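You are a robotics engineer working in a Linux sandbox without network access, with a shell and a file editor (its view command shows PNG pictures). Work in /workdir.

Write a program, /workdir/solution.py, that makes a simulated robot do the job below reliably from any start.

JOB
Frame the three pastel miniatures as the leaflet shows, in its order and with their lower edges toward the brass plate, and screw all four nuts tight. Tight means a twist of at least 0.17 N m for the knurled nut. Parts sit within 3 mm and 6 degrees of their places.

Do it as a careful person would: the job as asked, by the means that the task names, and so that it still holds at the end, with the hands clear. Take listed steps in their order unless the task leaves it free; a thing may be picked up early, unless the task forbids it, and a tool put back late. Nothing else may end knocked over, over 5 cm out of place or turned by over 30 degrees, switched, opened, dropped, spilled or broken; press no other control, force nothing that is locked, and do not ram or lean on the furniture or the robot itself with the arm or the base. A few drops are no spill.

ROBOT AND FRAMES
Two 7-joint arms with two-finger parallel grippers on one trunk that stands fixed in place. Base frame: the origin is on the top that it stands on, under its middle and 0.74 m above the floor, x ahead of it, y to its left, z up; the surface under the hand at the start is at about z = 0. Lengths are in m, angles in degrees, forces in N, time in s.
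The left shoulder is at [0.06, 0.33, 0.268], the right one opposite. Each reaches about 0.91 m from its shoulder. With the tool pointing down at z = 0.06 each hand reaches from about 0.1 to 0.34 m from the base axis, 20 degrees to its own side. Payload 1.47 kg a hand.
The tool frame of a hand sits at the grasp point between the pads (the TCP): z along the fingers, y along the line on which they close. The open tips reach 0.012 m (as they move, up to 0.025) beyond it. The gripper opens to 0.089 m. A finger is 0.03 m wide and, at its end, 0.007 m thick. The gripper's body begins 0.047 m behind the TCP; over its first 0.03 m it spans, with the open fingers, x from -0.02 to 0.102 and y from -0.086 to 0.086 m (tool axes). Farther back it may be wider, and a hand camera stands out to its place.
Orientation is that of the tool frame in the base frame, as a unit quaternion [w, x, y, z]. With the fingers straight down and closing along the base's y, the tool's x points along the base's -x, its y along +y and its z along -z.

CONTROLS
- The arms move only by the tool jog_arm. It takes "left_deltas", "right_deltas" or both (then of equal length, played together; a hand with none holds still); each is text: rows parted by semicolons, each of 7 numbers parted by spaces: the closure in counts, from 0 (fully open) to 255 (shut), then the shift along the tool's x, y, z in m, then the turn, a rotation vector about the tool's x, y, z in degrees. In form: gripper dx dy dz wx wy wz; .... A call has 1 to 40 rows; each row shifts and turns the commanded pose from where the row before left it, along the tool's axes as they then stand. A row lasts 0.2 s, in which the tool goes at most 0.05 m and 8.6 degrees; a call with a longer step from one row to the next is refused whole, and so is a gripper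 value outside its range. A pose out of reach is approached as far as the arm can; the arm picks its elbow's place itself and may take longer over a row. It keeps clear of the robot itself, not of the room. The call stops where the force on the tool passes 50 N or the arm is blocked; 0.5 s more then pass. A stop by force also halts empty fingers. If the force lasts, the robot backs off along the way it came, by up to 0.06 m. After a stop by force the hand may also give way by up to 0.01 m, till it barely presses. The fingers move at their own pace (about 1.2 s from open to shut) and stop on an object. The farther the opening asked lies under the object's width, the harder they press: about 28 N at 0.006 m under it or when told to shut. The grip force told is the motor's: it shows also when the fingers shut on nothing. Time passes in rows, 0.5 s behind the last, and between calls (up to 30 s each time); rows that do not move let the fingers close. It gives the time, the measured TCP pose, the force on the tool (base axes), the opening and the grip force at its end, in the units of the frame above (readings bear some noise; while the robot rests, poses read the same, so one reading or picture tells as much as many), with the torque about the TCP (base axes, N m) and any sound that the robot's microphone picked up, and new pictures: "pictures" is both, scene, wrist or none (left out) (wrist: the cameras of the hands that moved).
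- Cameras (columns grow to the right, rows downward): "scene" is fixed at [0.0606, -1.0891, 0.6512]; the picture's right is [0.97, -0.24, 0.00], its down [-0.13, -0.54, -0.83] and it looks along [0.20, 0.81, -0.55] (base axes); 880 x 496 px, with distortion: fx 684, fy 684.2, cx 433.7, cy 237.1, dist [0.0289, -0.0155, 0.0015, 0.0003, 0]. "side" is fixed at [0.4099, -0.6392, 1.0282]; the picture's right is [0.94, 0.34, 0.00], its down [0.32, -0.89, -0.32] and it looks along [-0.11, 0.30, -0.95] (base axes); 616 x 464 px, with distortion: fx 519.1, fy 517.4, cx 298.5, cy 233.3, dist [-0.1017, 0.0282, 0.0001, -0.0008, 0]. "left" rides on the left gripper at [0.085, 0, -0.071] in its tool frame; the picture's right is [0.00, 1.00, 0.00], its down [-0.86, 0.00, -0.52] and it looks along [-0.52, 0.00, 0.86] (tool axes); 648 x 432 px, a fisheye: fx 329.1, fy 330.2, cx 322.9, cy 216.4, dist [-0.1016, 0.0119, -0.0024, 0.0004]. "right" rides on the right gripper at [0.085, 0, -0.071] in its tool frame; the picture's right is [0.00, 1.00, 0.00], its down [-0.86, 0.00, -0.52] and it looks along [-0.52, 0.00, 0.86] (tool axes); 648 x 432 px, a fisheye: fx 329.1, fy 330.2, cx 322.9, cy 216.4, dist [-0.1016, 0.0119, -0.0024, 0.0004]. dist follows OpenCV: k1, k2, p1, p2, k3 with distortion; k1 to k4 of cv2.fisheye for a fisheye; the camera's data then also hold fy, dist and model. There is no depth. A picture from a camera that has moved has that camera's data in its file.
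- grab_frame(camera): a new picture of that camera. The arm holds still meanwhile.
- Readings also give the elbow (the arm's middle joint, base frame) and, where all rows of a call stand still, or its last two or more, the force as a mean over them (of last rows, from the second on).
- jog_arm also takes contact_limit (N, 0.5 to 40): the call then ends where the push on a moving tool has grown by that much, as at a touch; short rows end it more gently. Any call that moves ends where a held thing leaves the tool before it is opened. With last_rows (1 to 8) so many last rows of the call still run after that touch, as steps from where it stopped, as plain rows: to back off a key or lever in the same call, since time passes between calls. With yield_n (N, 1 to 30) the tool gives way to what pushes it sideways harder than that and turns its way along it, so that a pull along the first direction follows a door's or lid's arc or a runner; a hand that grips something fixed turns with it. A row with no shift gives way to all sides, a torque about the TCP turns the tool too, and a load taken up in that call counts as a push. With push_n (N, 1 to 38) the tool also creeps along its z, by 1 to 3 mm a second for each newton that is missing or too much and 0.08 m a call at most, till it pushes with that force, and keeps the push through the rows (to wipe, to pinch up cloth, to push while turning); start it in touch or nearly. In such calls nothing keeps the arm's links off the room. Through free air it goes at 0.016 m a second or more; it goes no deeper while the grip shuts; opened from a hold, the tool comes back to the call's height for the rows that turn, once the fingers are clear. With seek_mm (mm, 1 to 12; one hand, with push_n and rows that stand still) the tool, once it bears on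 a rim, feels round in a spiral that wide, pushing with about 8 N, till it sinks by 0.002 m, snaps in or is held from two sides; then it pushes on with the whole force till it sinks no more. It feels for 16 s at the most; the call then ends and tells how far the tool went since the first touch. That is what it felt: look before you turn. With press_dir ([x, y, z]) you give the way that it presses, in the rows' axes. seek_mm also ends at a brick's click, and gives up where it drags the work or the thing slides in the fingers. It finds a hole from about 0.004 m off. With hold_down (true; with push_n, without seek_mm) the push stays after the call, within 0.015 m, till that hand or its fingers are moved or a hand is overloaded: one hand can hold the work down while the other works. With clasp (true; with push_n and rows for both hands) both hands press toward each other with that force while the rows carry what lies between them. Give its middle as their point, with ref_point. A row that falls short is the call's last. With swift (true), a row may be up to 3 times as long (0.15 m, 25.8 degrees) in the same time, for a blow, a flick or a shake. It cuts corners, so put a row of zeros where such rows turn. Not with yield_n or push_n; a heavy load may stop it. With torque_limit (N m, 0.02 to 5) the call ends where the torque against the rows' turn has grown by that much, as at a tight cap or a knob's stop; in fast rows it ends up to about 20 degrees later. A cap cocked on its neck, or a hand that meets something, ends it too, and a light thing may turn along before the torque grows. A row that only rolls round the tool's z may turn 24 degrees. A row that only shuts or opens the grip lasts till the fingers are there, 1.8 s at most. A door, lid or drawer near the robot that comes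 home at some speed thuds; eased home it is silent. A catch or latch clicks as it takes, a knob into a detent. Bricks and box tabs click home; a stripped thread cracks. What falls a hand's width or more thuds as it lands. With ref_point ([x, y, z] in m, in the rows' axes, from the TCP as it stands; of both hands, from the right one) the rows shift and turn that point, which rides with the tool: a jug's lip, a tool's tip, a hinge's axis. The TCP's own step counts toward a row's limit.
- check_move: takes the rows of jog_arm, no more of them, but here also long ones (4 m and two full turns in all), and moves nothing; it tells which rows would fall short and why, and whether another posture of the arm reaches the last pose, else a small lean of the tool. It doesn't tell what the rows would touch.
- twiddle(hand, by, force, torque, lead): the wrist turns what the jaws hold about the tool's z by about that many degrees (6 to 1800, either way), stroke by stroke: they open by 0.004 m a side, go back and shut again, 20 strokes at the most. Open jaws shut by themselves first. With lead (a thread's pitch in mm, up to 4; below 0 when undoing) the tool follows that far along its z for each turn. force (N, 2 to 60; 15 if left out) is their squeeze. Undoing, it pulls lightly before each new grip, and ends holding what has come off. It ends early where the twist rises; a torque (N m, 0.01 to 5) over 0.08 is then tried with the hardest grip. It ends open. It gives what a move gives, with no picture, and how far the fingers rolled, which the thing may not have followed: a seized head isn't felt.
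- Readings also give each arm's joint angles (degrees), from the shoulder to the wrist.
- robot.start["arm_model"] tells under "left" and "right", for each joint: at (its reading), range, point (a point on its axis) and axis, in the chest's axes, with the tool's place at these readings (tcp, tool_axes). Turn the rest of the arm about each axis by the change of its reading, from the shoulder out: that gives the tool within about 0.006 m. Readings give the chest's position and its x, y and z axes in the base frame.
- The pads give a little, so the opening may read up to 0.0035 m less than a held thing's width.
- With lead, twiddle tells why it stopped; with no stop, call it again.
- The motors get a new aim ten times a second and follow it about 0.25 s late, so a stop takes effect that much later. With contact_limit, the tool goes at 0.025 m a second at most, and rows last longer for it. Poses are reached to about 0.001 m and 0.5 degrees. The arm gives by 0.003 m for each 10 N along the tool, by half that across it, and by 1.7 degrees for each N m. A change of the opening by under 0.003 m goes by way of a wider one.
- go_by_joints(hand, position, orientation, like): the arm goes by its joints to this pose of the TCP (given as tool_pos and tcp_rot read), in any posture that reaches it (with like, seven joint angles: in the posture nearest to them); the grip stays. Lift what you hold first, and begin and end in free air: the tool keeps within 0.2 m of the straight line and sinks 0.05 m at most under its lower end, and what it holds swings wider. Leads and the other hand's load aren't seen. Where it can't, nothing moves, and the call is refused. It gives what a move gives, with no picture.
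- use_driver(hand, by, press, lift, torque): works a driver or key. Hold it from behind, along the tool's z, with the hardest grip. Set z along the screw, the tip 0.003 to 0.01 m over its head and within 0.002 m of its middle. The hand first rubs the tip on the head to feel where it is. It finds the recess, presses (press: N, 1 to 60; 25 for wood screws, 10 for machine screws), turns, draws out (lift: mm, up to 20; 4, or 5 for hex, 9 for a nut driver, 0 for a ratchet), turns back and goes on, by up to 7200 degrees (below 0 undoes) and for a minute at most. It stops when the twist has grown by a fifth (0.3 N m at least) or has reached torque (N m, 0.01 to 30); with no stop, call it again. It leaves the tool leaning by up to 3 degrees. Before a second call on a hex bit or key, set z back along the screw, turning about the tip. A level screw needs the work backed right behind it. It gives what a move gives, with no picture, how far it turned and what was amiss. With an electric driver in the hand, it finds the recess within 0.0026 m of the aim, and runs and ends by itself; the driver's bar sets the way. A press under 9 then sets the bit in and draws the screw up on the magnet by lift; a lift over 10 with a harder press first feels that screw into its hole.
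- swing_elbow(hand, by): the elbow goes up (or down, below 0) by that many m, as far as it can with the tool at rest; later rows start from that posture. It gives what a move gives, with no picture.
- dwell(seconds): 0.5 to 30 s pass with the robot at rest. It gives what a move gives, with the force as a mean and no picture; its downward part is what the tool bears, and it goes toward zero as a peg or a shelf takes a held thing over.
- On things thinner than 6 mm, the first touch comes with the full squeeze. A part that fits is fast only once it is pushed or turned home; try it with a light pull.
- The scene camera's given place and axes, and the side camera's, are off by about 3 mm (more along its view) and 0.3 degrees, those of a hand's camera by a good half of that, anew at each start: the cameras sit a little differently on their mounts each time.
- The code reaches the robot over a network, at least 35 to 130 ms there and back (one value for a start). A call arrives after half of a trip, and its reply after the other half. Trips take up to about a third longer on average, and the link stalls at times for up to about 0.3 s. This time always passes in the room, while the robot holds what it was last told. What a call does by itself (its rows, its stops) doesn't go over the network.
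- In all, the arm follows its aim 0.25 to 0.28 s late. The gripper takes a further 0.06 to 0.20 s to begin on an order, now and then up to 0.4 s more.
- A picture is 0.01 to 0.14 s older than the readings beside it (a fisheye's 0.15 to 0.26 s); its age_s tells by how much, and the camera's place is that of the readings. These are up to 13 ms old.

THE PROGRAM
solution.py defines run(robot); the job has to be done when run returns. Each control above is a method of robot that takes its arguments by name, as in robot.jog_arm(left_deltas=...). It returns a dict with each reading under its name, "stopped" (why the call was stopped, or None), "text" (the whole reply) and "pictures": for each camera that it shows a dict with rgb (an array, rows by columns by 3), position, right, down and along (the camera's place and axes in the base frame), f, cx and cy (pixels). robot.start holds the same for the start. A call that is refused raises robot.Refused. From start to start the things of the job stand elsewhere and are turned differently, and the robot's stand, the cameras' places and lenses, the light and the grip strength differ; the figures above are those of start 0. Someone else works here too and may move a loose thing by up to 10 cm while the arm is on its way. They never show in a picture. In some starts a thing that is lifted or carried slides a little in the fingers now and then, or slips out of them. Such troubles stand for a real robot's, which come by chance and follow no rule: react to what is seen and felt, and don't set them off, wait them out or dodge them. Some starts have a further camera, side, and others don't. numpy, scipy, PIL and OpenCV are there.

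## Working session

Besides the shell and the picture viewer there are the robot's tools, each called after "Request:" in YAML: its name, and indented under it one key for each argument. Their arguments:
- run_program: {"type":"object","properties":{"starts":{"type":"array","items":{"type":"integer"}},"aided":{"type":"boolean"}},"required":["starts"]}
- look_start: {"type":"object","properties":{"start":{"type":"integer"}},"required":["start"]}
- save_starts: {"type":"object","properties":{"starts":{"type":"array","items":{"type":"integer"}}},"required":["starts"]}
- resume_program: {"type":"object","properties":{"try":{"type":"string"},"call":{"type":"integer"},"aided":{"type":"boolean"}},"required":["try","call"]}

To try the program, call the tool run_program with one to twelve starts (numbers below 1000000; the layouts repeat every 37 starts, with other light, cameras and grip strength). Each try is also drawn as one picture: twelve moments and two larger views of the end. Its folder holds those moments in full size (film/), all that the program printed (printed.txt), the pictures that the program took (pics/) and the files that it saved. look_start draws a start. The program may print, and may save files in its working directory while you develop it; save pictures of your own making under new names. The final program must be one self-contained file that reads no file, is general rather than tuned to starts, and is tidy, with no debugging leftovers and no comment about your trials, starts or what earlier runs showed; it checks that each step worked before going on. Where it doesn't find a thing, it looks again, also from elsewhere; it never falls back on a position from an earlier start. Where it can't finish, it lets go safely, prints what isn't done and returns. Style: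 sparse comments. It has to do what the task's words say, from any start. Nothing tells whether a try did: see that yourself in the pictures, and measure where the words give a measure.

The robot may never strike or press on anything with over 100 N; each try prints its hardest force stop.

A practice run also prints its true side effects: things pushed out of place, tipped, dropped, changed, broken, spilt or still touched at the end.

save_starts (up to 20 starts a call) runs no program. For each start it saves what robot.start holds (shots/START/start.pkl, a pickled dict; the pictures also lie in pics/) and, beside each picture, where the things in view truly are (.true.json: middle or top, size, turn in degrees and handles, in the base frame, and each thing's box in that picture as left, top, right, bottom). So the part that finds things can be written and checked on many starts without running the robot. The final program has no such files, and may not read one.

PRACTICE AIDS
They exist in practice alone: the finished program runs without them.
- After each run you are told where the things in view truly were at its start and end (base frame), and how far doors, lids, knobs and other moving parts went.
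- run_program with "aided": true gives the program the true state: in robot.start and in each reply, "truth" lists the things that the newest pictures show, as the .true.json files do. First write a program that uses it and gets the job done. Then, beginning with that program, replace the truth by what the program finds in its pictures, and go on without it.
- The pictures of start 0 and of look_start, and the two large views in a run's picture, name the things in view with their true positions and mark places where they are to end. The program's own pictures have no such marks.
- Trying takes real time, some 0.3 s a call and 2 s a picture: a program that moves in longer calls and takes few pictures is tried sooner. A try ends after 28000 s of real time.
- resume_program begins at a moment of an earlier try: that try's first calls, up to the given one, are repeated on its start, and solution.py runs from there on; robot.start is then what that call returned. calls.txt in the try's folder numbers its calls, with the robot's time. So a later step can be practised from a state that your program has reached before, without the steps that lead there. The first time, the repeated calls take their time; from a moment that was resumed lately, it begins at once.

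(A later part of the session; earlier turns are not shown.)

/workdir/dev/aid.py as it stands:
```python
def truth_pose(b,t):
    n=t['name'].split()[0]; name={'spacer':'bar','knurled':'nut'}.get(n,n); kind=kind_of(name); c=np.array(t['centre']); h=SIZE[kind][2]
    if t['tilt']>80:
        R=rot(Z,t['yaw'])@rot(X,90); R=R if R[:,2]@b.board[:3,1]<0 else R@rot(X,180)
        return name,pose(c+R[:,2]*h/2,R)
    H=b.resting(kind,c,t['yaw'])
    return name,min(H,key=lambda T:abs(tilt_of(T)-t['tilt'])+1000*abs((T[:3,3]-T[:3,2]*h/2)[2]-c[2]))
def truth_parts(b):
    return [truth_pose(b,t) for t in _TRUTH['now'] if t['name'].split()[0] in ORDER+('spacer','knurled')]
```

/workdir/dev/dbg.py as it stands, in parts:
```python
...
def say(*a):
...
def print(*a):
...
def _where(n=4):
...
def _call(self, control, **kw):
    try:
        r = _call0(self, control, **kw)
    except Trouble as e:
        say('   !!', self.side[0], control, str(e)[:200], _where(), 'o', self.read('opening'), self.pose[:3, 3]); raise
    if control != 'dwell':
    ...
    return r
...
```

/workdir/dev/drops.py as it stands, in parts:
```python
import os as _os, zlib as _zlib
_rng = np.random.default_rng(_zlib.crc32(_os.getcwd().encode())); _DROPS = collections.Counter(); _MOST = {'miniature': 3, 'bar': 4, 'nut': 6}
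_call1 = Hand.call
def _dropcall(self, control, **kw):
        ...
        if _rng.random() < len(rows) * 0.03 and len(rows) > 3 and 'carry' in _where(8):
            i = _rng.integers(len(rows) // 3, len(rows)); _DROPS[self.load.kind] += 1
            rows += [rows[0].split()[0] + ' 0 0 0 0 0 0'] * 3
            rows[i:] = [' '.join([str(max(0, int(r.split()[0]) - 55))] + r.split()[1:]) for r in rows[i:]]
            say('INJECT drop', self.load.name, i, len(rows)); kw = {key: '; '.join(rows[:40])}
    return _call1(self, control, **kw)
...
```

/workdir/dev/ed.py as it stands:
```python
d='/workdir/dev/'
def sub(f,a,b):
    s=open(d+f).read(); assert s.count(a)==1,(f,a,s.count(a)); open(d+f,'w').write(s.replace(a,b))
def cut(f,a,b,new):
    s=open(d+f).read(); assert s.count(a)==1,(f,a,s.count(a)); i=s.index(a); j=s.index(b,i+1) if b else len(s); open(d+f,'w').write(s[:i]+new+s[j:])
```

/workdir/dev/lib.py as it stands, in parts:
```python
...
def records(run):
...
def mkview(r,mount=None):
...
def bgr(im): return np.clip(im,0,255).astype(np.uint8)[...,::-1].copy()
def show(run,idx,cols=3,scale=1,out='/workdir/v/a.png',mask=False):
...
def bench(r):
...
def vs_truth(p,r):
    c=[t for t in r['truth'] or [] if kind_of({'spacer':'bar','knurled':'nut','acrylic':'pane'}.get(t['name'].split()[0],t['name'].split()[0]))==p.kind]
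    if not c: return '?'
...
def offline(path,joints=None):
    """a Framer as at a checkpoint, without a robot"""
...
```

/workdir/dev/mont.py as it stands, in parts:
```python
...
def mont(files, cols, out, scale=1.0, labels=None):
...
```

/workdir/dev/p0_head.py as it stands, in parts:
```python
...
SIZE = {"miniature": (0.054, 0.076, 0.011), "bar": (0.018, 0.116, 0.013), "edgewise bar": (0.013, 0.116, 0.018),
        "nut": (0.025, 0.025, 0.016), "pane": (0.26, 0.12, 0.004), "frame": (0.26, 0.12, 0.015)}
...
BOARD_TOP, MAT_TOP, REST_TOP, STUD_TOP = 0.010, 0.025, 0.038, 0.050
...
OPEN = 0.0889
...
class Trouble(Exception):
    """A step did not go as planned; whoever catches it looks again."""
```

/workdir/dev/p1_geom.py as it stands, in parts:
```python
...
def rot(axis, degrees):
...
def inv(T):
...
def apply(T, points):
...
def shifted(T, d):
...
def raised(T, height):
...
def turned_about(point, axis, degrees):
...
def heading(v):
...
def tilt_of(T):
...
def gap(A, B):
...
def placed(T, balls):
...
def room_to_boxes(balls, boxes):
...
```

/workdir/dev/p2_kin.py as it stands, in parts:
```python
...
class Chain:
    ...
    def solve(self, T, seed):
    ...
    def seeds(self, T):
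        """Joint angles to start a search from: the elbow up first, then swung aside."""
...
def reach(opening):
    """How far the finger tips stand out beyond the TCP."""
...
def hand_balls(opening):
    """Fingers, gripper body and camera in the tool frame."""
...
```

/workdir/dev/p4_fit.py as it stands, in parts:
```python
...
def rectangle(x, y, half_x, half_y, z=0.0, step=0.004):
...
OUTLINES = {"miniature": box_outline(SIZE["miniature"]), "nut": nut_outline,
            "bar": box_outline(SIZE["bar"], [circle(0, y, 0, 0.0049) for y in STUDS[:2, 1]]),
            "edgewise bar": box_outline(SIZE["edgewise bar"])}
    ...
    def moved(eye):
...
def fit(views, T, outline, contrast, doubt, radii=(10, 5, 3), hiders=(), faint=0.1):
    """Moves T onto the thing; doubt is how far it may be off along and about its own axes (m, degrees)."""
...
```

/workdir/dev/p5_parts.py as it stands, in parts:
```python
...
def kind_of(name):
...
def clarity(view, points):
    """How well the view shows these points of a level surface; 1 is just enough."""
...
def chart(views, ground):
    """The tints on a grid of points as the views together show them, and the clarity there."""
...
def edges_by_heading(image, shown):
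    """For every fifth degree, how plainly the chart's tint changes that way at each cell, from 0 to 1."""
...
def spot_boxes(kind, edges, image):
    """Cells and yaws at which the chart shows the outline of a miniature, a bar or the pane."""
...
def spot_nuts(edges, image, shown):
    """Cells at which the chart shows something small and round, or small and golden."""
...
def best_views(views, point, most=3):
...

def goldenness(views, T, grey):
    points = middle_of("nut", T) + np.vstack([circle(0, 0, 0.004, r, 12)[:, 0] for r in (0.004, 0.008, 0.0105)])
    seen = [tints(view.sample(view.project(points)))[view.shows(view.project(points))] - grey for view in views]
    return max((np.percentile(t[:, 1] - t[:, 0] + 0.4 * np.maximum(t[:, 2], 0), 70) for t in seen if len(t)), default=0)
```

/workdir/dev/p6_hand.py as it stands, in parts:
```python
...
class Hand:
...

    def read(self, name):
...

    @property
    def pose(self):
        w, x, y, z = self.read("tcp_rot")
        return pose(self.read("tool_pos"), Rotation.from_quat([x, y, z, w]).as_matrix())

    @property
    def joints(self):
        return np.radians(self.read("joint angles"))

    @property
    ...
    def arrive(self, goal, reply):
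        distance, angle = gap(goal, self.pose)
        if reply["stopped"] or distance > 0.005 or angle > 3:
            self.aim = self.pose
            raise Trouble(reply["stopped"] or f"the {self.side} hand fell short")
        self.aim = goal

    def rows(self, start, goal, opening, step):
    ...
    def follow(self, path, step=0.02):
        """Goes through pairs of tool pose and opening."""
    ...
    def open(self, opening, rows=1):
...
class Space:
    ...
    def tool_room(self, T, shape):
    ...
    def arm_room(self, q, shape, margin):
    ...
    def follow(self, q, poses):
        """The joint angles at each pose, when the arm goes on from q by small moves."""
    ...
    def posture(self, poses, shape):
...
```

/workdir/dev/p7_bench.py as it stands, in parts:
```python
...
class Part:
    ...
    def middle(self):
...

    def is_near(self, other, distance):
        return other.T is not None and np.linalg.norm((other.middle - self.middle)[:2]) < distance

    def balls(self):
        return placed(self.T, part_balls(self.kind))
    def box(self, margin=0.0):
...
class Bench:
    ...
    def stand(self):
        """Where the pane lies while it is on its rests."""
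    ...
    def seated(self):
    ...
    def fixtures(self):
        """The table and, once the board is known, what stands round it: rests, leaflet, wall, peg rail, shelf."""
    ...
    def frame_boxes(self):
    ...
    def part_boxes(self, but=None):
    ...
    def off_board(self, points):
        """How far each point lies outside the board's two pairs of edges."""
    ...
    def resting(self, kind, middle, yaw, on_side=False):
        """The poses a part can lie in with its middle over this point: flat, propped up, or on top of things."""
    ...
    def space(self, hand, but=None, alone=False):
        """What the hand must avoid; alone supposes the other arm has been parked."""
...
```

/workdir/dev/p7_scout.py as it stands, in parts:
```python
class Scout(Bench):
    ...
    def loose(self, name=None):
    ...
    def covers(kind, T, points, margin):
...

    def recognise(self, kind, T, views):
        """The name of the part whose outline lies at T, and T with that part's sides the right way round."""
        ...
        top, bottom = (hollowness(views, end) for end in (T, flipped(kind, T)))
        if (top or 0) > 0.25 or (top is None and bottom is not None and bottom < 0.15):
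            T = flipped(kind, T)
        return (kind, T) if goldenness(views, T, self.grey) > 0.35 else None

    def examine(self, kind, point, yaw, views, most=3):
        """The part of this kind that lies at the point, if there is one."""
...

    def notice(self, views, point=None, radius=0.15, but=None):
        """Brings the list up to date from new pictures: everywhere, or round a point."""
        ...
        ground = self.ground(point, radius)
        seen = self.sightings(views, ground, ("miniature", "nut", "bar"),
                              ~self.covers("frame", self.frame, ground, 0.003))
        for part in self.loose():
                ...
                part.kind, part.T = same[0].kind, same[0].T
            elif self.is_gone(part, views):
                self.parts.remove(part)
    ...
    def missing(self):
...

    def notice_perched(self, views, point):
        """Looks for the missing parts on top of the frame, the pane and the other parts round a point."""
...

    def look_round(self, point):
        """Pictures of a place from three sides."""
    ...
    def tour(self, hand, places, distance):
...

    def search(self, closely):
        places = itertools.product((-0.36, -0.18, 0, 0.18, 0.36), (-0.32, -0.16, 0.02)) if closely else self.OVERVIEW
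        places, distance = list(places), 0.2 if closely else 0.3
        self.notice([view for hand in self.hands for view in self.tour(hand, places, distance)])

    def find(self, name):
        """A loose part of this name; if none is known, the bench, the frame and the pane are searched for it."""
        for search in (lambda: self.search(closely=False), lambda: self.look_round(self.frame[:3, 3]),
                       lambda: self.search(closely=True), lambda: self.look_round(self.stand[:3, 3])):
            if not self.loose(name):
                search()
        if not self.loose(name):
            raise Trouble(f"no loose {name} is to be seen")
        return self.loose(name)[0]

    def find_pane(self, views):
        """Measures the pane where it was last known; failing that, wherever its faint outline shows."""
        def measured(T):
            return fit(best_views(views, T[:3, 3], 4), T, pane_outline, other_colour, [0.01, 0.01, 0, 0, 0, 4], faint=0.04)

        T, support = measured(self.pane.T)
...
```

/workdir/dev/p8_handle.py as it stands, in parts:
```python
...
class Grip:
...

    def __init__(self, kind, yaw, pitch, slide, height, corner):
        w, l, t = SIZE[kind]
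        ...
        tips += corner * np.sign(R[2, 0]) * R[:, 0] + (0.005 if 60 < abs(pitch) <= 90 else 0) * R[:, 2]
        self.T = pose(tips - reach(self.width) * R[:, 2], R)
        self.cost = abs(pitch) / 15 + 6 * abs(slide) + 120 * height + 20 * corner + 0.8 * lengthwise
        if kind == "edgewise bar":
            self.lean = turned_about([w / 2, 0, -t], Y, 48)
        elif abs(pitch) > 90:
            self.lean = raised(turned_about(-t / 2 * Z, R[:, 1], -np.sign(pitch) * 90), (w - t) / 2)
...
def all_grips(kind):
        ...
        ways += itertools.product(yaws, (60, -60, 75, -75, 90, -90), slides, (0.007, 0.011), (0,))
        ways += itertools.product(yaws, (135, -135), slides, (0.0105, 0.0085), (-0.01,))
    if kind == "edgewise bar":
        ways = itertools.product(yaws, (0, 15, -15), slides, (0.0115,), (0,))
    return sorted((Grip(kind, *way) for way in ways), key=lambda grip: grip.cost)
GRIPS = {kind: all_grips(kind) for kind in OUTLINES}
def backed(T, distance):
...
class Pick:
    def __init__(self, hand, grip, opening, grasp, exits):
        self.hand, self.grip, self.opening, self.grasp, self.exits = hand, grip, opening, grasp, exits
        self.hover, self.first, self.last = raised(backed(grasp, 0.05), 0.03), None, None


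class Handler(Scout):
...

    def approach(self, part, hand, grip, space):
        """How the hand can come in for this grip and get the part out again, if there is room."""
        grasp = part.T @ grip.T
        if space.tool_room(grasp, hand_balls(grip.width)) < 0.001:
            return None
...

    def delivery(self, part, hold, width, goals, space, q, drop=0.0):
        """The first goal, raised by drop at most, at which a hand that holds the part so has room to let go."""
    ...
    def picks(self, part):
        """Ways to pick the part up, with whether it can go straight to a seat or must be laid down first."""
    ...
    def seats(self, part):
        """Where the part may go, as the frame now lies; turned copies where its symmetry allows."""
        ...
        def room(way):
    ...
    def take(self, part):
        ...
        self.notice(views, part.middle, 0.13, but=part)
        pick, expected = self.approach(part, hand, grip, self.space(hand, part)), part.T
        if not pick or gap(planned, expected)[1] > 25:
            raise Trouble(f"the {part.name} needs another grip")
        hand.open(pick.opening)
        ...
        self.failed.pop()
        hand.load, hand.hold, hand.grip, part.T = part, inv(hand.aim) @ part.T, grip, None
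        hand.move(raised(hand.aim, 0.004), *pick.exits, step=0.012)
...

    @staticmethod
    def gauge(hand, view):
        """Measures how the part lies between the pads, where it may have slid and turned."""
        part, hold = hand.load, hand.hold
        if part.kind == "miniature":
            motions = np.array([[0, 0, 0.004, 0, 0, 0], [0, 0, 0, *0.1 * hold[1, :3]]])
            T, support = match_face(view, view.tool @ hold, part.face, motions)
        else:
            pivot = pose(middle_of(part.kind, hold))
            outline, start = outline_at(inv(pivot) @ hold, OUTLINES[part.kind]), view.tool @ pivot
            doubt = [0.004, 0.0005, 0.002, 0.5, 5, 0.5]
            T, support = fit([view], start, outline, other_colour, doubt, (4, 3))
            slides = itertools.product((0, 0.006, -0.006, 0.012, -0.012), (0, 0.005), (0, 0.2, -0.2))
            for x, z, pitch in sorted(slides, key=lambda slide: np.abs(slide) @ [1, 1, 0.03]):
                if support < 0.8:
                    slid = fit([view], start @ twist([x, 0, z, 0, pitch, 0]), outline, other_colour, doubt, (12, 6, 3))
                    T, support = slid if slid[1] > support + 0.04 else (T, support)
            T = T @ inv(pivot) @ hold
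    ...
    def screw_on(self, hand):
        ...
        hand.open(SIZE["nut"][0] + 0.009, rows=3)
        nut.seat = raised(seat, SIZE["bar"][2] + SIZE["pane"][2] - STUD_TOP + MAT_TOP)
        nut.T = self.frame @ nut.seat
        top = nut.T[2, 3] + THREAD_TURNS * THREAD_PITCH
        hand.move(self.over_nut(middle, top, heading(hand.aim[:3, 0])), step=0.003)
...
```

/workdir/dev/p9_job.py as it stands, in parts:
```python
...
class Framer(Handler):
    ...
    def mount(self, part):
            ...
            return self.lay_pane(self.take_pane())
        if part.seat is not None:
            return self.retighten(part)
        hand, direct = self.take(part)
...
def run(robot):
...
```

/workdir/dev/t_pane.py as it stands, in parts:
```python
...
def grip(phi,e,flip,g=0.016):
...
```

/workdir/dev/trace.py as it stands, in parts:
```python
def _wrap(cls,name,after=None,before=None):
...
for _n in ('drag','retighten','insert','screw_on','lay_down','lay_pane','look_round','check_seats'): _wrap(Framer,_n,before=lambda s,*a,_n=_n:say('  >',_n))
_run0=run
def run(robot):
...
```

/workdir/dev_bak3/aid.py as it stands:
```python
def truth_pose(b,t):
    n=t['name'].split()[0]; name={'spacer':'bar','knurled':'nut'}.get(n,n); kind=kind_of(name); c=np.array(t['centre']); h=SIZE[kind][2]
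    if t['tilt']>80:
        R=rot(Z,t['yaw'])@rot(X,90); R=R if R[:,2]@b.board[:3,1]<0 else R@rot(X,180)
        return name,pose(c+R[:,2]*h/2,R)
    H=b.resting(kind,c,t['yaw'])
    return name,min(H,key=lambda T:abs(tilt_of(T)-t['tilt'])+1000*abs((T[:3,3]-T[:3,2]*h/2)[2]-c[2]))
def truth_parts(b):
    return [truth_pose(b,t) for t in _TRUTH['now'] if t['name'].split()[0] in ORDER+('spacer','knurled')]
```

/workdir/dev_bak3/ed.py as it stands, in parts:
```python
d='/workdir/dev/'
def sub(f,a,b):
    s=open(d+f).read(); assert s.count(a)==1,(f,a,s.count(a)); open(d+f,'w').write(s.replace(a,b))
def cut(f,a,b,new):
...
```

View /workdir/v/a.png

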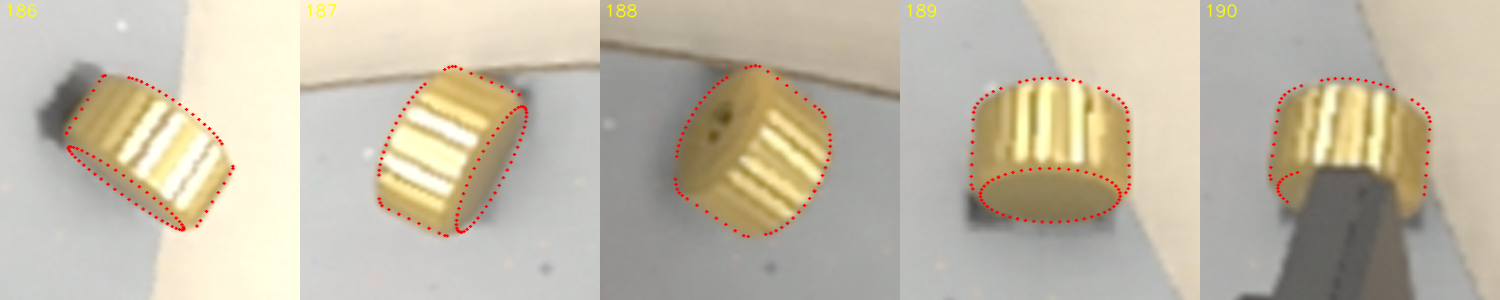

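```bash
cd /workdir && grep CHECKPOINT runs/028_start12/log.txt | tail -2; cat > /tmp/a.py <<'E'
exec(open('/workdir/dev/lib.py').read())
import re
n=[l.split()[1] for l in open('/workdir/runs/028_start12/log.txt') if l.startswith('CHECKPOINT')][-2]
b=offline(f'028_start12/state_{n}.pkl'); R=records('028_start12')
p=b.loose('nut')[0]; loc=p.T; print(loc[:3,2],p.middle)
planned=[q[2] for q in R[-5]['parts'] if q[0]=='nut' and not q[3]][0]; print(gap(planned,loc),R[-5]['tag'])
b.failed=[]
p.T=planned; picks=[pk for pk,d in itertools.islice(b.picks(p),4)]
for pk in picks:
    out=[]
    for T in (planned,loc):
        p.T=T; sp=b.space(pk.hand,p); out+= [round(sp.tool_room(T@pk.grip.T,hand_balls(pk.grip.width)),5), b.approach(p,pk.hand,pk.grip,sp) is not None]
    print(pk.hand.side,pk.grip.pitch,pk.grip.cost,out)
E
python3 /tmp/a.py
```

```text
CHECKPOINT 753 recover nut
CHECKPOINT 778 recover nut
[-0.326  0.945  0.   ] [ 0.531 -0.483  0.022]
(np.float64(0.0006229204911767103), np.float64(1.1130633930759322)) look<take<mount<assemble
right -30 2.48 [np.float64(0.0012), True, np.float64(0.00066), False]
right -30 2.78 [np.float64(0.00124), True, np.float64(0.00066), False]
right 45 3.48 [np.float64(0.00355), True, np.float64(0.00127), True]
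right -45 3.48 [np.float64(0.00378), True, np.float64(0.00322), True]
```

```bash
cd /workdir && cat > /tmp/a.py <<'E'
exec(open('/workdir/dev/lib.py').read())
n=[l.split()[1] for l in open('/workdir/runs/028_start20/log.txt') if l.startswith('CHECKPOINT')][-2]
b=offline(f'028_start20/state_{n}.pkl'); p=b.loose('sunset')[0]; print(p.middle,b.failed,b.right.parked,b.right.joints,b.right.chain.shoulder)
h=b.left; sp=b.space(h,p,alone=True)
rows=[]
for g in GRIPS['miniature']:
    T=p.T@g.T; rows.append((sp.tool_room(T,hand_balls(g.width)),sp.tool_room(backed(T,0.02),hand_balls(min(OPEN,g.width+0.008))),g.pitch,g.width,heading(T[:3,0]),g))
rows.sort(key=lambda r:-min(r[:2]))
for r in rows[:8]:
    g=r[-1]; T=p.T@g.T; sh=hand_balls(g.width+0.008)
    qs=[h.chain.solve(T,s) for s in h.chain.seeds(T)]; qs=[q for q in qs if q is not None]
    print(np.round(r[:5],4),len(qs),np.round([sp.arm_room(q,sh,-1) for q in qs],3), sp.tool_room(raised(backed(T,0.05),0.03),sh))
R=records('028_start20'); 
ids=[r['n'] for r in R if r['side']=='left' and 'look_round' in r['tag']][:3]; print(ids)
ims=[]
for i in ids:
    v=mkview(R[i]); im=v.rgb.copy(); im[v.usable==0]+=(40,0,0); ims.append(bgr(im))
mont(ims,3,'/workdir/v/a.png',0.85,ids)
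E
python3 /tmp/a.py
```

```text
[ 0.138 -0.35   0.005] [] True [-2.065 -0.185 -0.028  2.147 -0.005  1.178  0.007] [ 0.06  -0.33   0.268]
[  0.005   0.009 -30.      0.076  -2.056] 7 [0.012 0.012 0.012 0.012 0.012 0.012 0.012] -0.0009960025191540402
[  0.004   0.021  45.      0.076 177.944] 0 [] 0.0031066278633257813
[  0.003   0.004 -30.      0.076  -2.056] 7 [0.007 0.007 0.007 0.007 0.007 0.007 0.007] -0.008559711393988692
[  0.003   0.01  -30.      0.076  -2.056] 7 [0.014 0.014 0.014 0.014 0.014 0.014 0.014] -0.0006184482152367301
[  0.005   0.003 -30.      0.076  -2.056] 7 [0.007 0.007 0.007 0.007 0.007 0.007 0.007] -0.008970196845261033
[  0.002   0.018  45.      0.076 177.944] 0 [] 0.004752178079064509
[  0.      0.006 -30.      0.076  -2.056] 7 [0.007 0.007 0.007 0.007 0.007 0.007 0.007] -0.007537482583173013
[  0.      0.012 -30.      0.076  -2.056] 7 [0.015 0.015 0.015 0.015 0.015 0.015 0.015] 0.00036812092127152564
[20, 21, 22]
```

View /workdir/v/a.png

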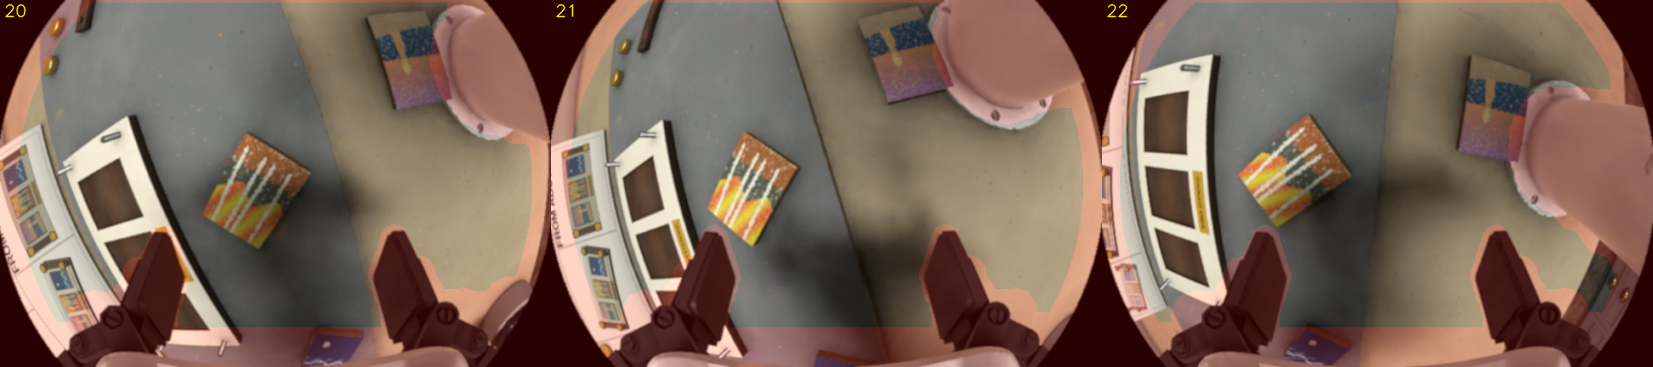

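```bash
cd /workdir/dev && python3 - <<'E'
from ed import *
# ---- arrival
sub('p6_hand.py','''        if reply["stopped"] or distance > 0.005 or angle > 3:
            self.aim = self.pose
            raise Trouble(reply["stopped"] or f"the {self.side} hand fell short")
        self.aim = goal
''','''        self.aim = self.pose if reply["stopped"] or distance > 0.004 or angle > 2.5 else goal
        if reply["stopped"] or distance > 0.012 or angle > 5:
            raise Trouble(reply["stopped"] or f"the {self.side} hand fell short")
''')
# ---- parts
sub('p7_bench.py','''    def is_near(self''','''    @property
    def squared(self):
        """Its pose once the pads have closed on it: a bar rolls until its sides are upright."""
        roll = np.degrees(np.arctan2(self.T[2, 0], self.T[2, 2])) if self.name == "bar" else 0
        return self.T @ turned_about([0, 0, -SIZE[self.kind][2] / 2], Y, roll)

    def is_near(self''')
cut('p7_scout.py','    @staticmethod\n    def fit_part(','    def recognise(','''    @staticmethod
    def fit_part(kind, guesses, views, radii=(6, 3, 3)):
        """The best fit from these guesses, the likeliest also tried a little aside; a flat part stays flat."""
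        def tried(T):
            doubt = [0.004, 0.004, 0, 0, 0, 4]
            if tilt_of(T) > 1 or T[2, 3] > BOARD_TOP + SIZE[kind][2] + 0.002:
                doubt = [0.002, 0.002, 0.002, 5, 5, 0] if kind == "nut" else [0.004, 0.004, 0.0015, 3, 4, 4]
            return *fit(views, T, OUTLINES[kind], other_colour, doubt, radii), T

        fits = sorted(map(tried, guesses), key=lambda found: -found[1])[:3]
        asides = {"miniature": [0.004 * X, 0.004 * Y], "nut": []}.get(kind, [0.006 * Y, 0.003 * X])
        for aside, sign, (_, support, T) in itertools.product(asides, (1, -1), list(fits)):
            if support > 0.2 and max(found[1] for found in fits) <= 0.85:
                fits.append(tried(T @ pose(sign * aside)))
        return max(fits, key=lambda found: found[1])[:2]

''')
sub('p7_scout.py','''        if (top or 0) > 0.25 or (top is None and bottom is not None and bottom < 0.15):''','''        if (top or 0) > max(0.15, bottom or 0) or (top is None and bottom is not None and bottom < 0.12):''')
cut('p7_scout.py','    def examine(','    def notice(','''    def examine(self, kind, point, yaw, views, last=(), propped=False):
        """The part of this kind that lies at the point, if any: as things rest there, as last seen, or propped up."""
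        def measured(kind, guesses):
            T, support = self.fit_part(kind, self.resting(kind, point, yaw) + list(guesses), views)
            if propped and 0.15 < support < 0.85:
                slopes = {"miniature": (14, 16), "nut": (30, 30)}.get(kind, (10, 28))
                loose = self.fit_part(kind, [pose(point, rot(Z, yaw) @ rot(X, a * slopes[0]) @ rot(Y, b * slopes[1]))
                                             for a in (0, 1, -1) for b in (0, 1, -1)], views, (10, 6, 3, 3))
                return loose if loose[1] > support + 0.05 else (T, support)
            return T, support

        T, support = measured(kind, last)
        if kind == "nut" and 0.3 < support < 0.75:
            lying = [T for turn in range(0, 180, 15) for T in self.resting(kind, point, turn, on_side=True)
                     if abs(tilt_of(T) - 90) < 1]
            other = self.fit_part(kind, lying or [T], views)
            if other[1] > support + 0.08:
                T, support = other
        if kind == "bar" and 0.2 < support < 0.8:
            other = measured("edgewise bar", ())
            if other[1] > max(support + 0.05, 0.65):
                kind, (T, support) = "edgewise bar", other
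        named = support > 0.55 and self.recognise(kind, T, views)
        return Part(kind, *named, support) if named else None

    def sightings(self, views, ground, kinds, shown, propped=False):
        image, clear = chart(views, ground)
        shown = shown & (clear > 1)
        if self.grey is None:
            self.grey = np.median(image[shown & (self.off_board(ground).max(-1) < 0)], 0)
        image -= self.grey
        edges = edges_by_heading(image, shown)
        for kind in kinds:
            for cell, yaw in spot_nuts(edges, image, shown) if kind == "nut" else spot_boxes(kind, edges, image):
                part = shown[cell] and self.examine(kind, ground[cell], yaw + heading(self.board[:3, 0]),
                                                    best_views(views, ground[cell]), propped=propped)
                if part and not any(p.name == part.name and part.is_near(p, 0.004) for p in self.seated()):
                    shown &= ~self.covers(part.kind, part.T, ground, 0.007)
                    yield part

    def is_gone(self, part, views, others):
        """Whether the part's place is in plain view, with nothing lying on it, and empty."""
        corners = apply(part.T, rectangle(0, 0, *np.array(SIZE[part.kind][:2]) / 2 + 0.004)[:, 0])
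        return (max(clarity(view, corners).min() for view in views) > 4
                and not any(p.lies_on(part) for p in others)
                and not self.examine(part.kind, part.middle, heading(part.T[:3, 0]), best_views(views, part.middle),
                                     [part.T]))

''')
sub('p7_bench.py','''    def balls(self):''','''    def lies_on(self, other):
        return (self.name != other.name and self.middle[2] > other.middle[2] + 0.003
                and room_to_boxes(self.balls(), [other.box()]) < 0.003)

    def balls(self):''')
sub('p7_scout.py','''seen = self.sightings(views, ground, ("miniature", "nut", "bar"),
                              ~self.covers("frame", self.frame, ground, 0.003))''','''seen = list(self.sightings(views, ground, ("miniature", "nut", "bar"),
                                   ~self.covers("frame", self.frame, ground, 0.003)))''')
sub('p7_scout.py','''elif self.is_gone(part, views):''','''elif self.is_gone(part, views, self.loose() + seen):''')
cut('p7_scout.py','    def notice_perched(','    def look_round(','''    def notice_perched(self, views, point=None):
        """Looks for the missing parts on top of the frame, the pane and the other parts, or propped against them."""
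        ground, boxes = self.ground(point, 0.15), self.fixtures() + self.frame_boxes()[:1] + self.part_boxes()
        for name in self.missing() if views else ():
            known, best = [p for p in self.parts if p.name == name], None
            for z in (0.028, 0.036, 0.044, 0.02, 0.052, 0.06):
                for part in self.sightings(views, ground * [1, 1, 0] + z * Z, [kind_of(name)], True, propped=True):
                    if (part.name == name and part.support > (best.support if best else 0.65)
                            and not any(part.is_near(p, 0.012) for p in known)
                            and room_to_boxes(part.balls(), boxes) > -0.0045):
                        best = part
                if best and best.support > 0.82:
                    break
            self.parts += [best] if best else []

    def locate(self, part, fresh, earlier=()):
        """Measures a part anew; the fresh pictures must show it by themselves, in case it has just been moved."""
        kind, before = part.kind, part.T
        T, support = self.fit_part(kind, [before], fresh, (10, 5, 3))
        first = Part(kind, part.name, T)
        for views in (fresh + list(earlier), fresh) if support > 0.55 else ():
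            seen = self.examine(kind, first.middle, heading(T[:3, 0]), best_views(views, first.middle, 6), [T])
            if seen and (seen.kind, seen.name) == (kind, part.name) and seen.is_near(first, 0.003):
                part.T = seen.T @ pose(R=rot(Z, heading(seen.T[:3, :3].T @ before[:3, 0]) * (kind == "nut")))
                return
        raise Trouble(f"the {part.name} is not where it was seen")

''')
cut('p7_scout.py','    def search(','    def find_pane(','''    def search(self, closely):
        places = itertools.product((-0.36, -0.18, 0, 0.18, 0.36), (-0.32, -0.16, 0.02)) if closely else self.OVERVIEW
        places, distance = list(places), 0.2 if closely else 0.3
        views = [view for hand in self.hands for view in self.tour(hand, places, distance)]
        self.notice(views)
        if closely:
            self.notice_perched(views)

    def find(self, name):
        """The loose part of this name that lies nearest the frame; one that has gone missing is searched for first."""
        for search in (lambda: self.look_round(apply(self.frame, 0.07 * X)),
                       lambda: self.look_round(apply(self.frame, -0.07 * X)), lambda: self.search(closely=False),
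                       lambda: self.search(closely=True), lambda: self.look_round(self.stand[:3, 3])):
            if name in self.missing():
                search()
        if not self.loose(name):
            raise Trouble(f"no loose {name} is to be seen")
        return min(self.loose(name), key=lambda part: room_to_boxes(part.balls(), self.frame_boxes()))

''')
# ---- grips
sub('p8_handle.py','''    def __init__(self, kind, yaw, pitch, slide, height, corner):''','''    def __init__(self, kind, yaw, pitch, slide, height, corner, endwise=False):''')
sub('p8_handle.py','''        self.T = pose(tips - reach(self.width) * R[:, 2], R)
        self.cost = abs(pitch) / 15 + 6 * abs(slide) + 120 * height + 20 * corner + 0.8 * lengthwise
''','''        self.width = t if endwise else self.width
        self.T = pose(tips - reach(self.width) * R[:, 2], R @ rot(Z, 90 * endwise))
        self.cost = abs(pitch) / 15 + 6 * abs(slide) + 120 * height + 20 * corner + 0.8 * lengthwise + 5 * endwise
''')
sub('p8_handle.py','''        elif abs(pitch) > 90:''','''        elif abs(pitch) > 90 or endwise:''')
sub('p8_handle.py','''(0.0105, 0.0085), (-0.01,))
''','''(0.0105, 0.0085), (-0.01,))
        ways += itertools.product(yaws, (90, -90), slides, (0.008,), (0,), (True,))
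''')
sub('p8_handle.py','''    def __init__(self, hand, grip, opening, grasp, exits):
        self.hand, self.grip, self.opening, self.grasp, self.exits = hand, grip, opening, grasp, exits
        self.hover, self.first, self.last = raised(backed(grasp, 0.05), 0.03), None, None
''','''    """A hand's way in to a grasp and out again, with its joint angles at the end."""

    def __init__(self, hand, grip, opening, hover, grasp, exits, last):
        self.hand, self.grip, self.opening, self.last = hand, grip, opening, last
        self.hover, self.grasp, self.exits = hover, grasp, exits
''')
cut('p8_handle.py','    def approach(','    def delivery(','''    def approach(self, part, hand, grip, space, margin=0.0012):
        """How the hand can come in for this grip and get the part out again, if there is room."""
        grasp = part.squared @ grip.T
        if space.tool_room(grasp, hand_balls(grip.width)) < margin:
            return None
        if any(distance < 0.006 and angle < 20 for distance, angle in (gap(grasp, T) for T in self.failed)):
            return None
        for opening in np.minimum(grip.width + np.array([0.022, 0.013, 0.008]), OPEN):
            shape = hand_balls(opening)
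            if all(space.tool_room(backed(grasp, back), shape) > margin for back in (0, 0.012, 0.025, 0.05)):
                break
        else:
            return None
        overhangs, shut = self.fixtures() + self.part_boxes(part), hand_balls(grip.width)
        for aside in [*np.outer((0, 0.012, -0.012, 0.022, -0.022), self.board[:3, 0]), grasp[:3, 2] * [-0.07, -0.07, 0]]:
            out = pose(aside + 0.005 * Z)
            if all(min(space.tool_room(raised(out, up) @ grasp, shut),
                       room_to_boxes(placed(raised(out, up), part.balls()), overhangs)) > margin
                   for up in (0.004, 0.012, 0.02, 0.03, 0.045)):
                hover = shifted(backed(grasp, 0.05), aside + 0.03 * Z)
                top = raised(out @ grasp, self.CARRY + SIZE[part.kind][2] - part.T[2, 3])
                q = space.posture([hover, grasp, top], shape)
                if q is not None:
                    exits = [raised(grasp, 0.005), out @ grasp, top] if aside.any() else [top]
                    return Pick(hand, grip, opening, hover, grasp, exits, space.follow(q, [grasp, top])[-1])
                if space.tool_room(hover, shape) > 0.012:
                    break
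        return None

''')
sub('p8_handle.py','''        pick, expected = self.approach(part, hand, grip, self.space(hand, part)), part.T
        if not pick or gap(planned, expected)[1] > 25:
            raise''','''        pick, expected = self.approach(part, hand, grip, self.space(hand, part), 0.0), part.T
        if not pick or gap(planned, expected)[1] > 25:
            self.failed.append(part.squared @ grip.T)
            raise''')
sub('p8_handle.py','''        grasp = part.T @ grip.T
        self.failed''','''        grasp = part.squared @ grip.T
        self.failed''')
sub('p8_handle.py','''part, inv(hand.aim) @ part.T, grip, None''','''part, inv(hand.aim) @ part.squared, grip, None''')
sub('p8_handle.py','''        nut.seat = raised(seat, SIZE["bar"][2] + SIZE["pane"][2] - STUD_TOP + MAT_TOP)
        nut.T = self.frame @ nut.seat
''','''        self.start_nut(nut, seat)
''')
sub('p8_handle.py','''    @staticmethod
    def over_nut(''','''    def start_nut(self, nut, stud):
        nut.seat = pose([*stud[:2, 3], SIZE["bar"][2] + SIZE["pane"][2] + SIZE["nut"][2]])
        nut.T = self.frame @ nut.seat

    @staticmethod
    def over_nut(''')
sub('p9_job.py','''        if part.seat is not None:
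            return''','''        for seat in self.seats(part) if part.kind == "nut" and tilt_of(part.T) < 15 else ():
            if part.seat is None and np.linalg.norm((part.middle - seat[:3, 3])[:2]) < 0.003:
                self.start_nut(part, inv(self.frame) @ seat)
        if part.seat is not None:
            return''')
cut('drops.py',"            rows += [rows[0]","            say('INJECT","""            c = int(rows[0].split()[0])
            rows = rows[:i] + ['%d 0 0 0 0 0 0' % max(0, c - 48)] * 2 + ['%d 0 0 0 0 0 0' % c] * 2
""")
sub('drops.py',"i = _rng.integers(len(rows) // 3, len(rows))","i = min(36, _rng.integers(len(rows) // 3, len(rows) + 3))")
sub('drops.py',"{'miniature': 3, 'bar': 4, 'nut': 6}","{'miniature': 2, 'bar': 2, 'nut': 4}")
sub('dbg.py',"'o', self.read('opening'), self.pose[:3, 3]); raise","'o', self.read('opening'), self.pose[:3, 3], 't%.1f' % self.readings['time'], (self.readings.get('stopped') or '')[:100], kw.get(self.side + '_deltas', '').count(';') + 1); raise")
sub('trace.py',"_run0=run","""_wrap(Hand,'arrive',before=lambda s,g,r:gap(g,s.pose)[0]>0.003 and say('  ARRIVE off',(1000*(s.pose-g)[:3,3]).round(1),_where(8)))
_run0=run""")
E
sed -i "s/^_wrap(Scout, 'look_round'.*//" drops.py; cd ..; cat > /tmp/a.py <<'E'
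exec(open('/workdir/dev/lib.py').read())
def case(run,idx,name,drop=True):
    R=records(run); r=R[idx[0]]; b=bench(r); views=[mkview(R[i]) for i in idx]; t=time.time()
    b.parts=[p for p in b.parts if p.T is not None]
    pt=np.mean([v.eye for v in views],0)*[1,1,0]+0.02*Z
    b.notice(views,pt,0.2); m=b.missing(); b.notice_perched(views,pt)
    print(run,idx,m,b.missing(),'%.0fs'%(time.time()-t),[(p.kind[0],vs_truth(p,r)) for p in b.loose(name)])
case('028_start27',(47,48,49),'moonlight')
case('028_start27',(52,53,54),'moonlight')
case('028_start24',(44,45,46),'bar')
case('028_start24',(50,51,52),'bar')
case('028_start3',(48,49,50),'bar')
case('028_start3',(54,55,56),'bar')
case('028_start3',(65,66,67),'bar')
R=records('028_start0')
for i,r in enumerate(R[:-2]):
    if all('look_round<recover' in x['tag'] for x in R[i:i+3]) and 40<i<90: case('028_start0',(i,i+1,i+2),'bar')
E
python3 /tmp/a.py
```

```text
Still running in the background as job /tmp/bash_jobs.1000/30c07f243851 (pid 7897).
```

```bash
cat /tmp/bash_jobs.1000/30c07f243851/stdout /tmp/bash_jobs.1000/30c07f243851/stderr; top -bn1 | head -12
```

```text
top - 23:30:41 up  5:58,  0 users,  load average: 1.16, 0.95, 0.78
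Tasks: 75 total, 2 running, 73 sleep, 0 d-sleep, 0 stopped, 0 zombie
%Cpu(s): 52.4 us,  0.0 sy,  0.0 ni, 47.6 id,  0.0 wa,  0.0 hi,  0.0 si,  0.0 st 
MiB Mem :   3987.3 total,   3446.6 free,    468.4 used,    304.2 buff/cache     
MiB Swap:      0.0 total,      0.0 free,      0.0 used.   3518.8 avail Mem 

  PID USER      PR  NI    VIRT    RES    SHR S  %CPU  %MEM     TIME+ COMMAND
 7902 agent     20   0  549312 166936  50296 R  98.4   4.1   9:38.26 python3.13
    1 root      10 -10   68352  14064   9992 S   0.0   0.3   1:58.26 process_a+
    2 root      20   0       0      0      0 S   0.0   0.0   0:00.00 kthreadd
    3 root      20   0       0      0      0 S   0.0   0.0   0:00.00 pool_work+
    4 root       0 -20       0      0      0 I   0.0   0.0   0:00.00 kworker/R+
```

```bash
kill -INT 7902; sleep 2; cat /tmp/bash_jobs.1000/30c07f243851/stdout; cd /workdir; head -8 /tmp/a.py > dev/t_drop.py; cat > /tmp/b.py <<'E'
exec(open('/workdir/dev/t_drop.py').read().split("\ncase(")[0])
import cProfile,pstats
cProfile.run("case('028_start24',(50,51,52),'bar')",'/tmp/prof'); pstats.Stats('/tmp/prof').sort_stats('cumtime').print_stats(22)
E
timeout 500 python3 -u /tmp/b.py | cut -c1-200 | tail -32
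```

```text
028_start27 (47, 48, 49) ['nut'] ['nut'] 61s [('m', 'moonlight s0.98 off [-0.1  0.   0.5] yaw -1/-1 tilt 18/18')]
028_start27 (52, 53, 54) ['moonlight', 'bar'] [] 96s [('m', 'moonlight s0.89 off [0.2 0.4 0.5] yaw -1/-1 tilt 18/18')]
028_start24 (44, 45, 46) ['bar'] [] 41s [('b', 'bar s1.00 off [-0.7 -0.2 -0.5] yaw -17/163 tilt 0/0'), ('b', 'bar s0.85 off [-0.5 -0.6 -0.3] yaw -73/107 tilt 1/0')]
028_start24 (50, 51, 52) ['bar'] [] 145s [('b', 'bar s1.00 off [-0.5 -0.6 -0.3] yaw -73/107 tilt 1/0'), ('e', '?')]
028_start3 (48, 49, 50) [] [] 2s [('b', 'bar s1.00 off [-0.6 -0.1 -0.5] yaw 6/6 tilt 0/0'), ('e', '?')]
028_start3 (54, 55, 56) ['bar'] ['bar'] 135s [('e', '?')]
028_start3 (65, 66, 67) ['bar'] ['bar'] 121s []
Mon Dec 21 23:33:05 2026    /tmp/prof

         11700951 function calls (11689941 primitive calls) in 132.307 seconds

   Ordered by: cumulative time
   List reduced from 407 to 22 due to restriction <22>

   ncalls  tottime  percall  cumtime  percall filename:lineno(function)
        1    0.000    0.000  132.316  132.316 {built-in method builtins.exec}
        1    0.006    0.006  132.315  132.315 <string>:1(<module>)
        1    0.000    0.000  132.309  132.309 <string>:2(case)
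       13    0.005    0.000  131.368   10.105 <string>:1372(sightings)
       52    0.002    0.000  130.493    2.509 <string>:1347(examine)
       89    0.016    0.000  127.308    1.430 <string>:1349(measured)
        1    0.005    0.005  125.001  125.001 <string>:1417(notice_perched)
      166    0.052    0.000  123.921    0.747 <string>:1317(fit_part)
     2551    0.079    0.000  123.813    0.049 <string>:1320(tried)
     2551    0.780    0.000  123.618    0.048 <string>:559(fit)
    35353    0.239    0.000   78.055    0.002 <string>:564(<genexpr>)
    26199   12.829    0.000   77.816    0.003 <string>:508(find_edges)
29844/18855    0.079    0.000   50.128    0.003 {built-in method builtins.sorted}
     9154    5.415    0.001   35.568    0.004 <string>:547(settle_edges)
37102/37084    1.815    0.000   25.921    0.001 {built-in method builtins.sum}
    45770   18.924    0.000   24.603    0.001 <string>:531(pick_edges)
   157194    7.727    0.000   23.917    0.000 <string>:525(<genexpr>)
   209877    1.416    0.000   21.057    0.000 <string>:364(sample)
   209877   17.323    0.000   17.323    0.000 {remap}
   105087    7.445    0.000   12.724    0.000 <string>:349(project)
   301805   10.683    0.000   10.683    0.000 {method 'reduce' of 'numpy.ufunc' objects}
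        1    0.001    0.001    7.153    7.153 <string>:1395(notice)
```

```bash
cd /workdir/dev && python3 - <<'E'
from ed import *
cut('p7_scout.py','        def tried(T):','        asides =','''        def tried(T, radii=radii):
            doubt = [0.004, 0.004, 0, 0, 0, 4]
            if tilt_of(T) > 1 or T[2, 3] > BOARD_TOP + SIZE[kind][2] + 0.002:
                doubt = [0.002, 0.002, 0.002, 5, 5, 0] if kind == "nut" else [0.004, 0.004, 0.0015, 3, 4, 4]
            return *fit(views, T, OUTLINES[kind], other_colour, doubt, radii), T

        if len(guesses) > 3:
            guesses = sorted(guesses, key=lambda T: -tried(T, radii[:1])[1])[:3]
        fits = sorted(map(tried, guesses), key=lambda found: -found[1])[:2]
''')
sub('p7_scout.py','if support > 0.2 and max(','if support > 0.3 and max(')
sub('p7_scout.py','''        T, support = measured(kind, last)
''','''        flat = pose(point, rot(Z, yaw))
        if propped and not {"bar": is_brown, "nut": is_golden}.get(kind, lambda *_: True)(views, flat, self.grey):
            return None
        T, support = measured(kind, last)
''')
sub('p7_scout.py','''[pose(point, rot(Z, yaw) @ rot(X, a * slopes[0]) @ rot(Y, b * slopes[1]))''','''[flat @ pose(R=rot(X, a * slopes[0]) @ rot(Y, b * slopes[1]))''')
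sub('p7_scout.py','if goldenness(views, T, self.grey) > 0.35 else None','if is_golden(views, T, self.grey) else None')
sub('p5_parts.py','def goldenness(','def is_golden(')
sub('p5_parts.py','''    return max((np.percentile(t[:, 1] - t[:, 0] + 0.4 * np.maximum(t[:, 2], 0), 70) for t in seen if len(t)), default=0)''','''    return any(np.percentile(t[:, 1] - t[:, 0] + 0.4 * np.maximum(t[:, 2], 0), 70) > 0.35 for t in seen if len(t))''')
cut('p7_scout.py','            known, best =','                if best and','''            known, best = [p for p in self.parts if p.name == name], None
            free = np.all([np.linalg.norm((ground - p.middle)[..., :2], axis=-1) > 0.006
                           for p in self.parts if p.T is not None and kind_of(p.name) in (kind_of(name), "pane")], 0)
            for z in (0.028, 0.036, 0.044, 0.02, 0.052, 0.06):
                for part in self.sightings(views, ground * [1, 1, 0] + z * Z, [kind_of(name)], free, propped=True):
                    if (part.name == name and part.support > (best.support if best else 0.65)
                            and not any(part.is_near(p, 0.012) for p in known)
                            and room_to_boxes(part.balls(), boxes) > -0.0045):
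                        best = part
''')
sub('lib.py',"t['name'].split()[0]))==p.kind]","t['name'].split()[0]))==p.kind.split()[-1]]")
E
cd ..; cat > /tmp/b.py <<'E'
exec(open('/workdir/dev/t_drop.py').read().split("\ncase(")[0])
case('028_start27',(52,53,54),'moonlight')
case('028_start24',(50,51,52),'bar')
case('028_start3',(60,61,62),'bar')
case('028_start3',(65,66,67),'bar')
R=records('028_start0')
for i,r in enumerate(R[:-2]):
    if all('look_round<recover' in x['tag'] for x in R[i:i+3]) and 50<i<80: case('028_start0',(i,i+1,i+2),'bar')
show('028_start3',(65,66,67),scale=0.8)
E
timeout 560 python3 -u /tmp/b.py | cut -c1-250
```

```text
028_start27 (52, 53, 54) ['moonlight', 'bar'] ['bar'] 16s [('m', 'moonlight s0.92 off [0.1 0.4 0.9] yaw -1/-1 tilt 18/18')]
028_start24 (50, 51, 52) ['bar'] [] 42s [('b', 'bar s1.00 off [-0.5 -0.6 -0.3] yaw -73/107 tilt 1/0'), ('e', 'bar s0.72 off [ 0.1 -0.1  2.5] yaw -90/-90 tilt 27/122')]
028_start3 (60, 61, 62) ['bar'] ['bar'] 46s [('b', 'bar s0.83 off [ 0.4 -0.3  0.6] yaw -83/-83 tilt 8/9')]
028_start3 (65, 66, 67) ['bar'] ['bar'] 50s []
028_start0 (53, 54, 55) ['bar'] ['bar'] 8s [('b', 'bar s1.00 off [-0.4  0.2 -0.5] yaw 31/31 tilt 0/0')]
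028_start0 (59, 60, 61) ['bar'] ['bar'] 15s [('e', 'bar s1.00 off [-89.   53.6  32.6] yaw -90/97 tilt 52/90')]
028_start0 (71, 72, 73) [] [] 3s [('b', 'bar s1.00 off [-0.3 -0.4  0.5] yaw -53/127 tilt 16/165'), ('e', 'bar s0.74 off [ 0.1 -0.4 -0. ] yaw -1/97 tilt 0/90')]
028_start0 (77, 78, 79) ['bar'] [] 3s [('e', 'bar s1.00 off [ 0.1 -0.5 -0. ] yaw -1/97 tilt 0/90'), ('b', 'bar s0.88 off [-0.   0.2 -0.2] yaw -79/101 tilt 0/180')]
```

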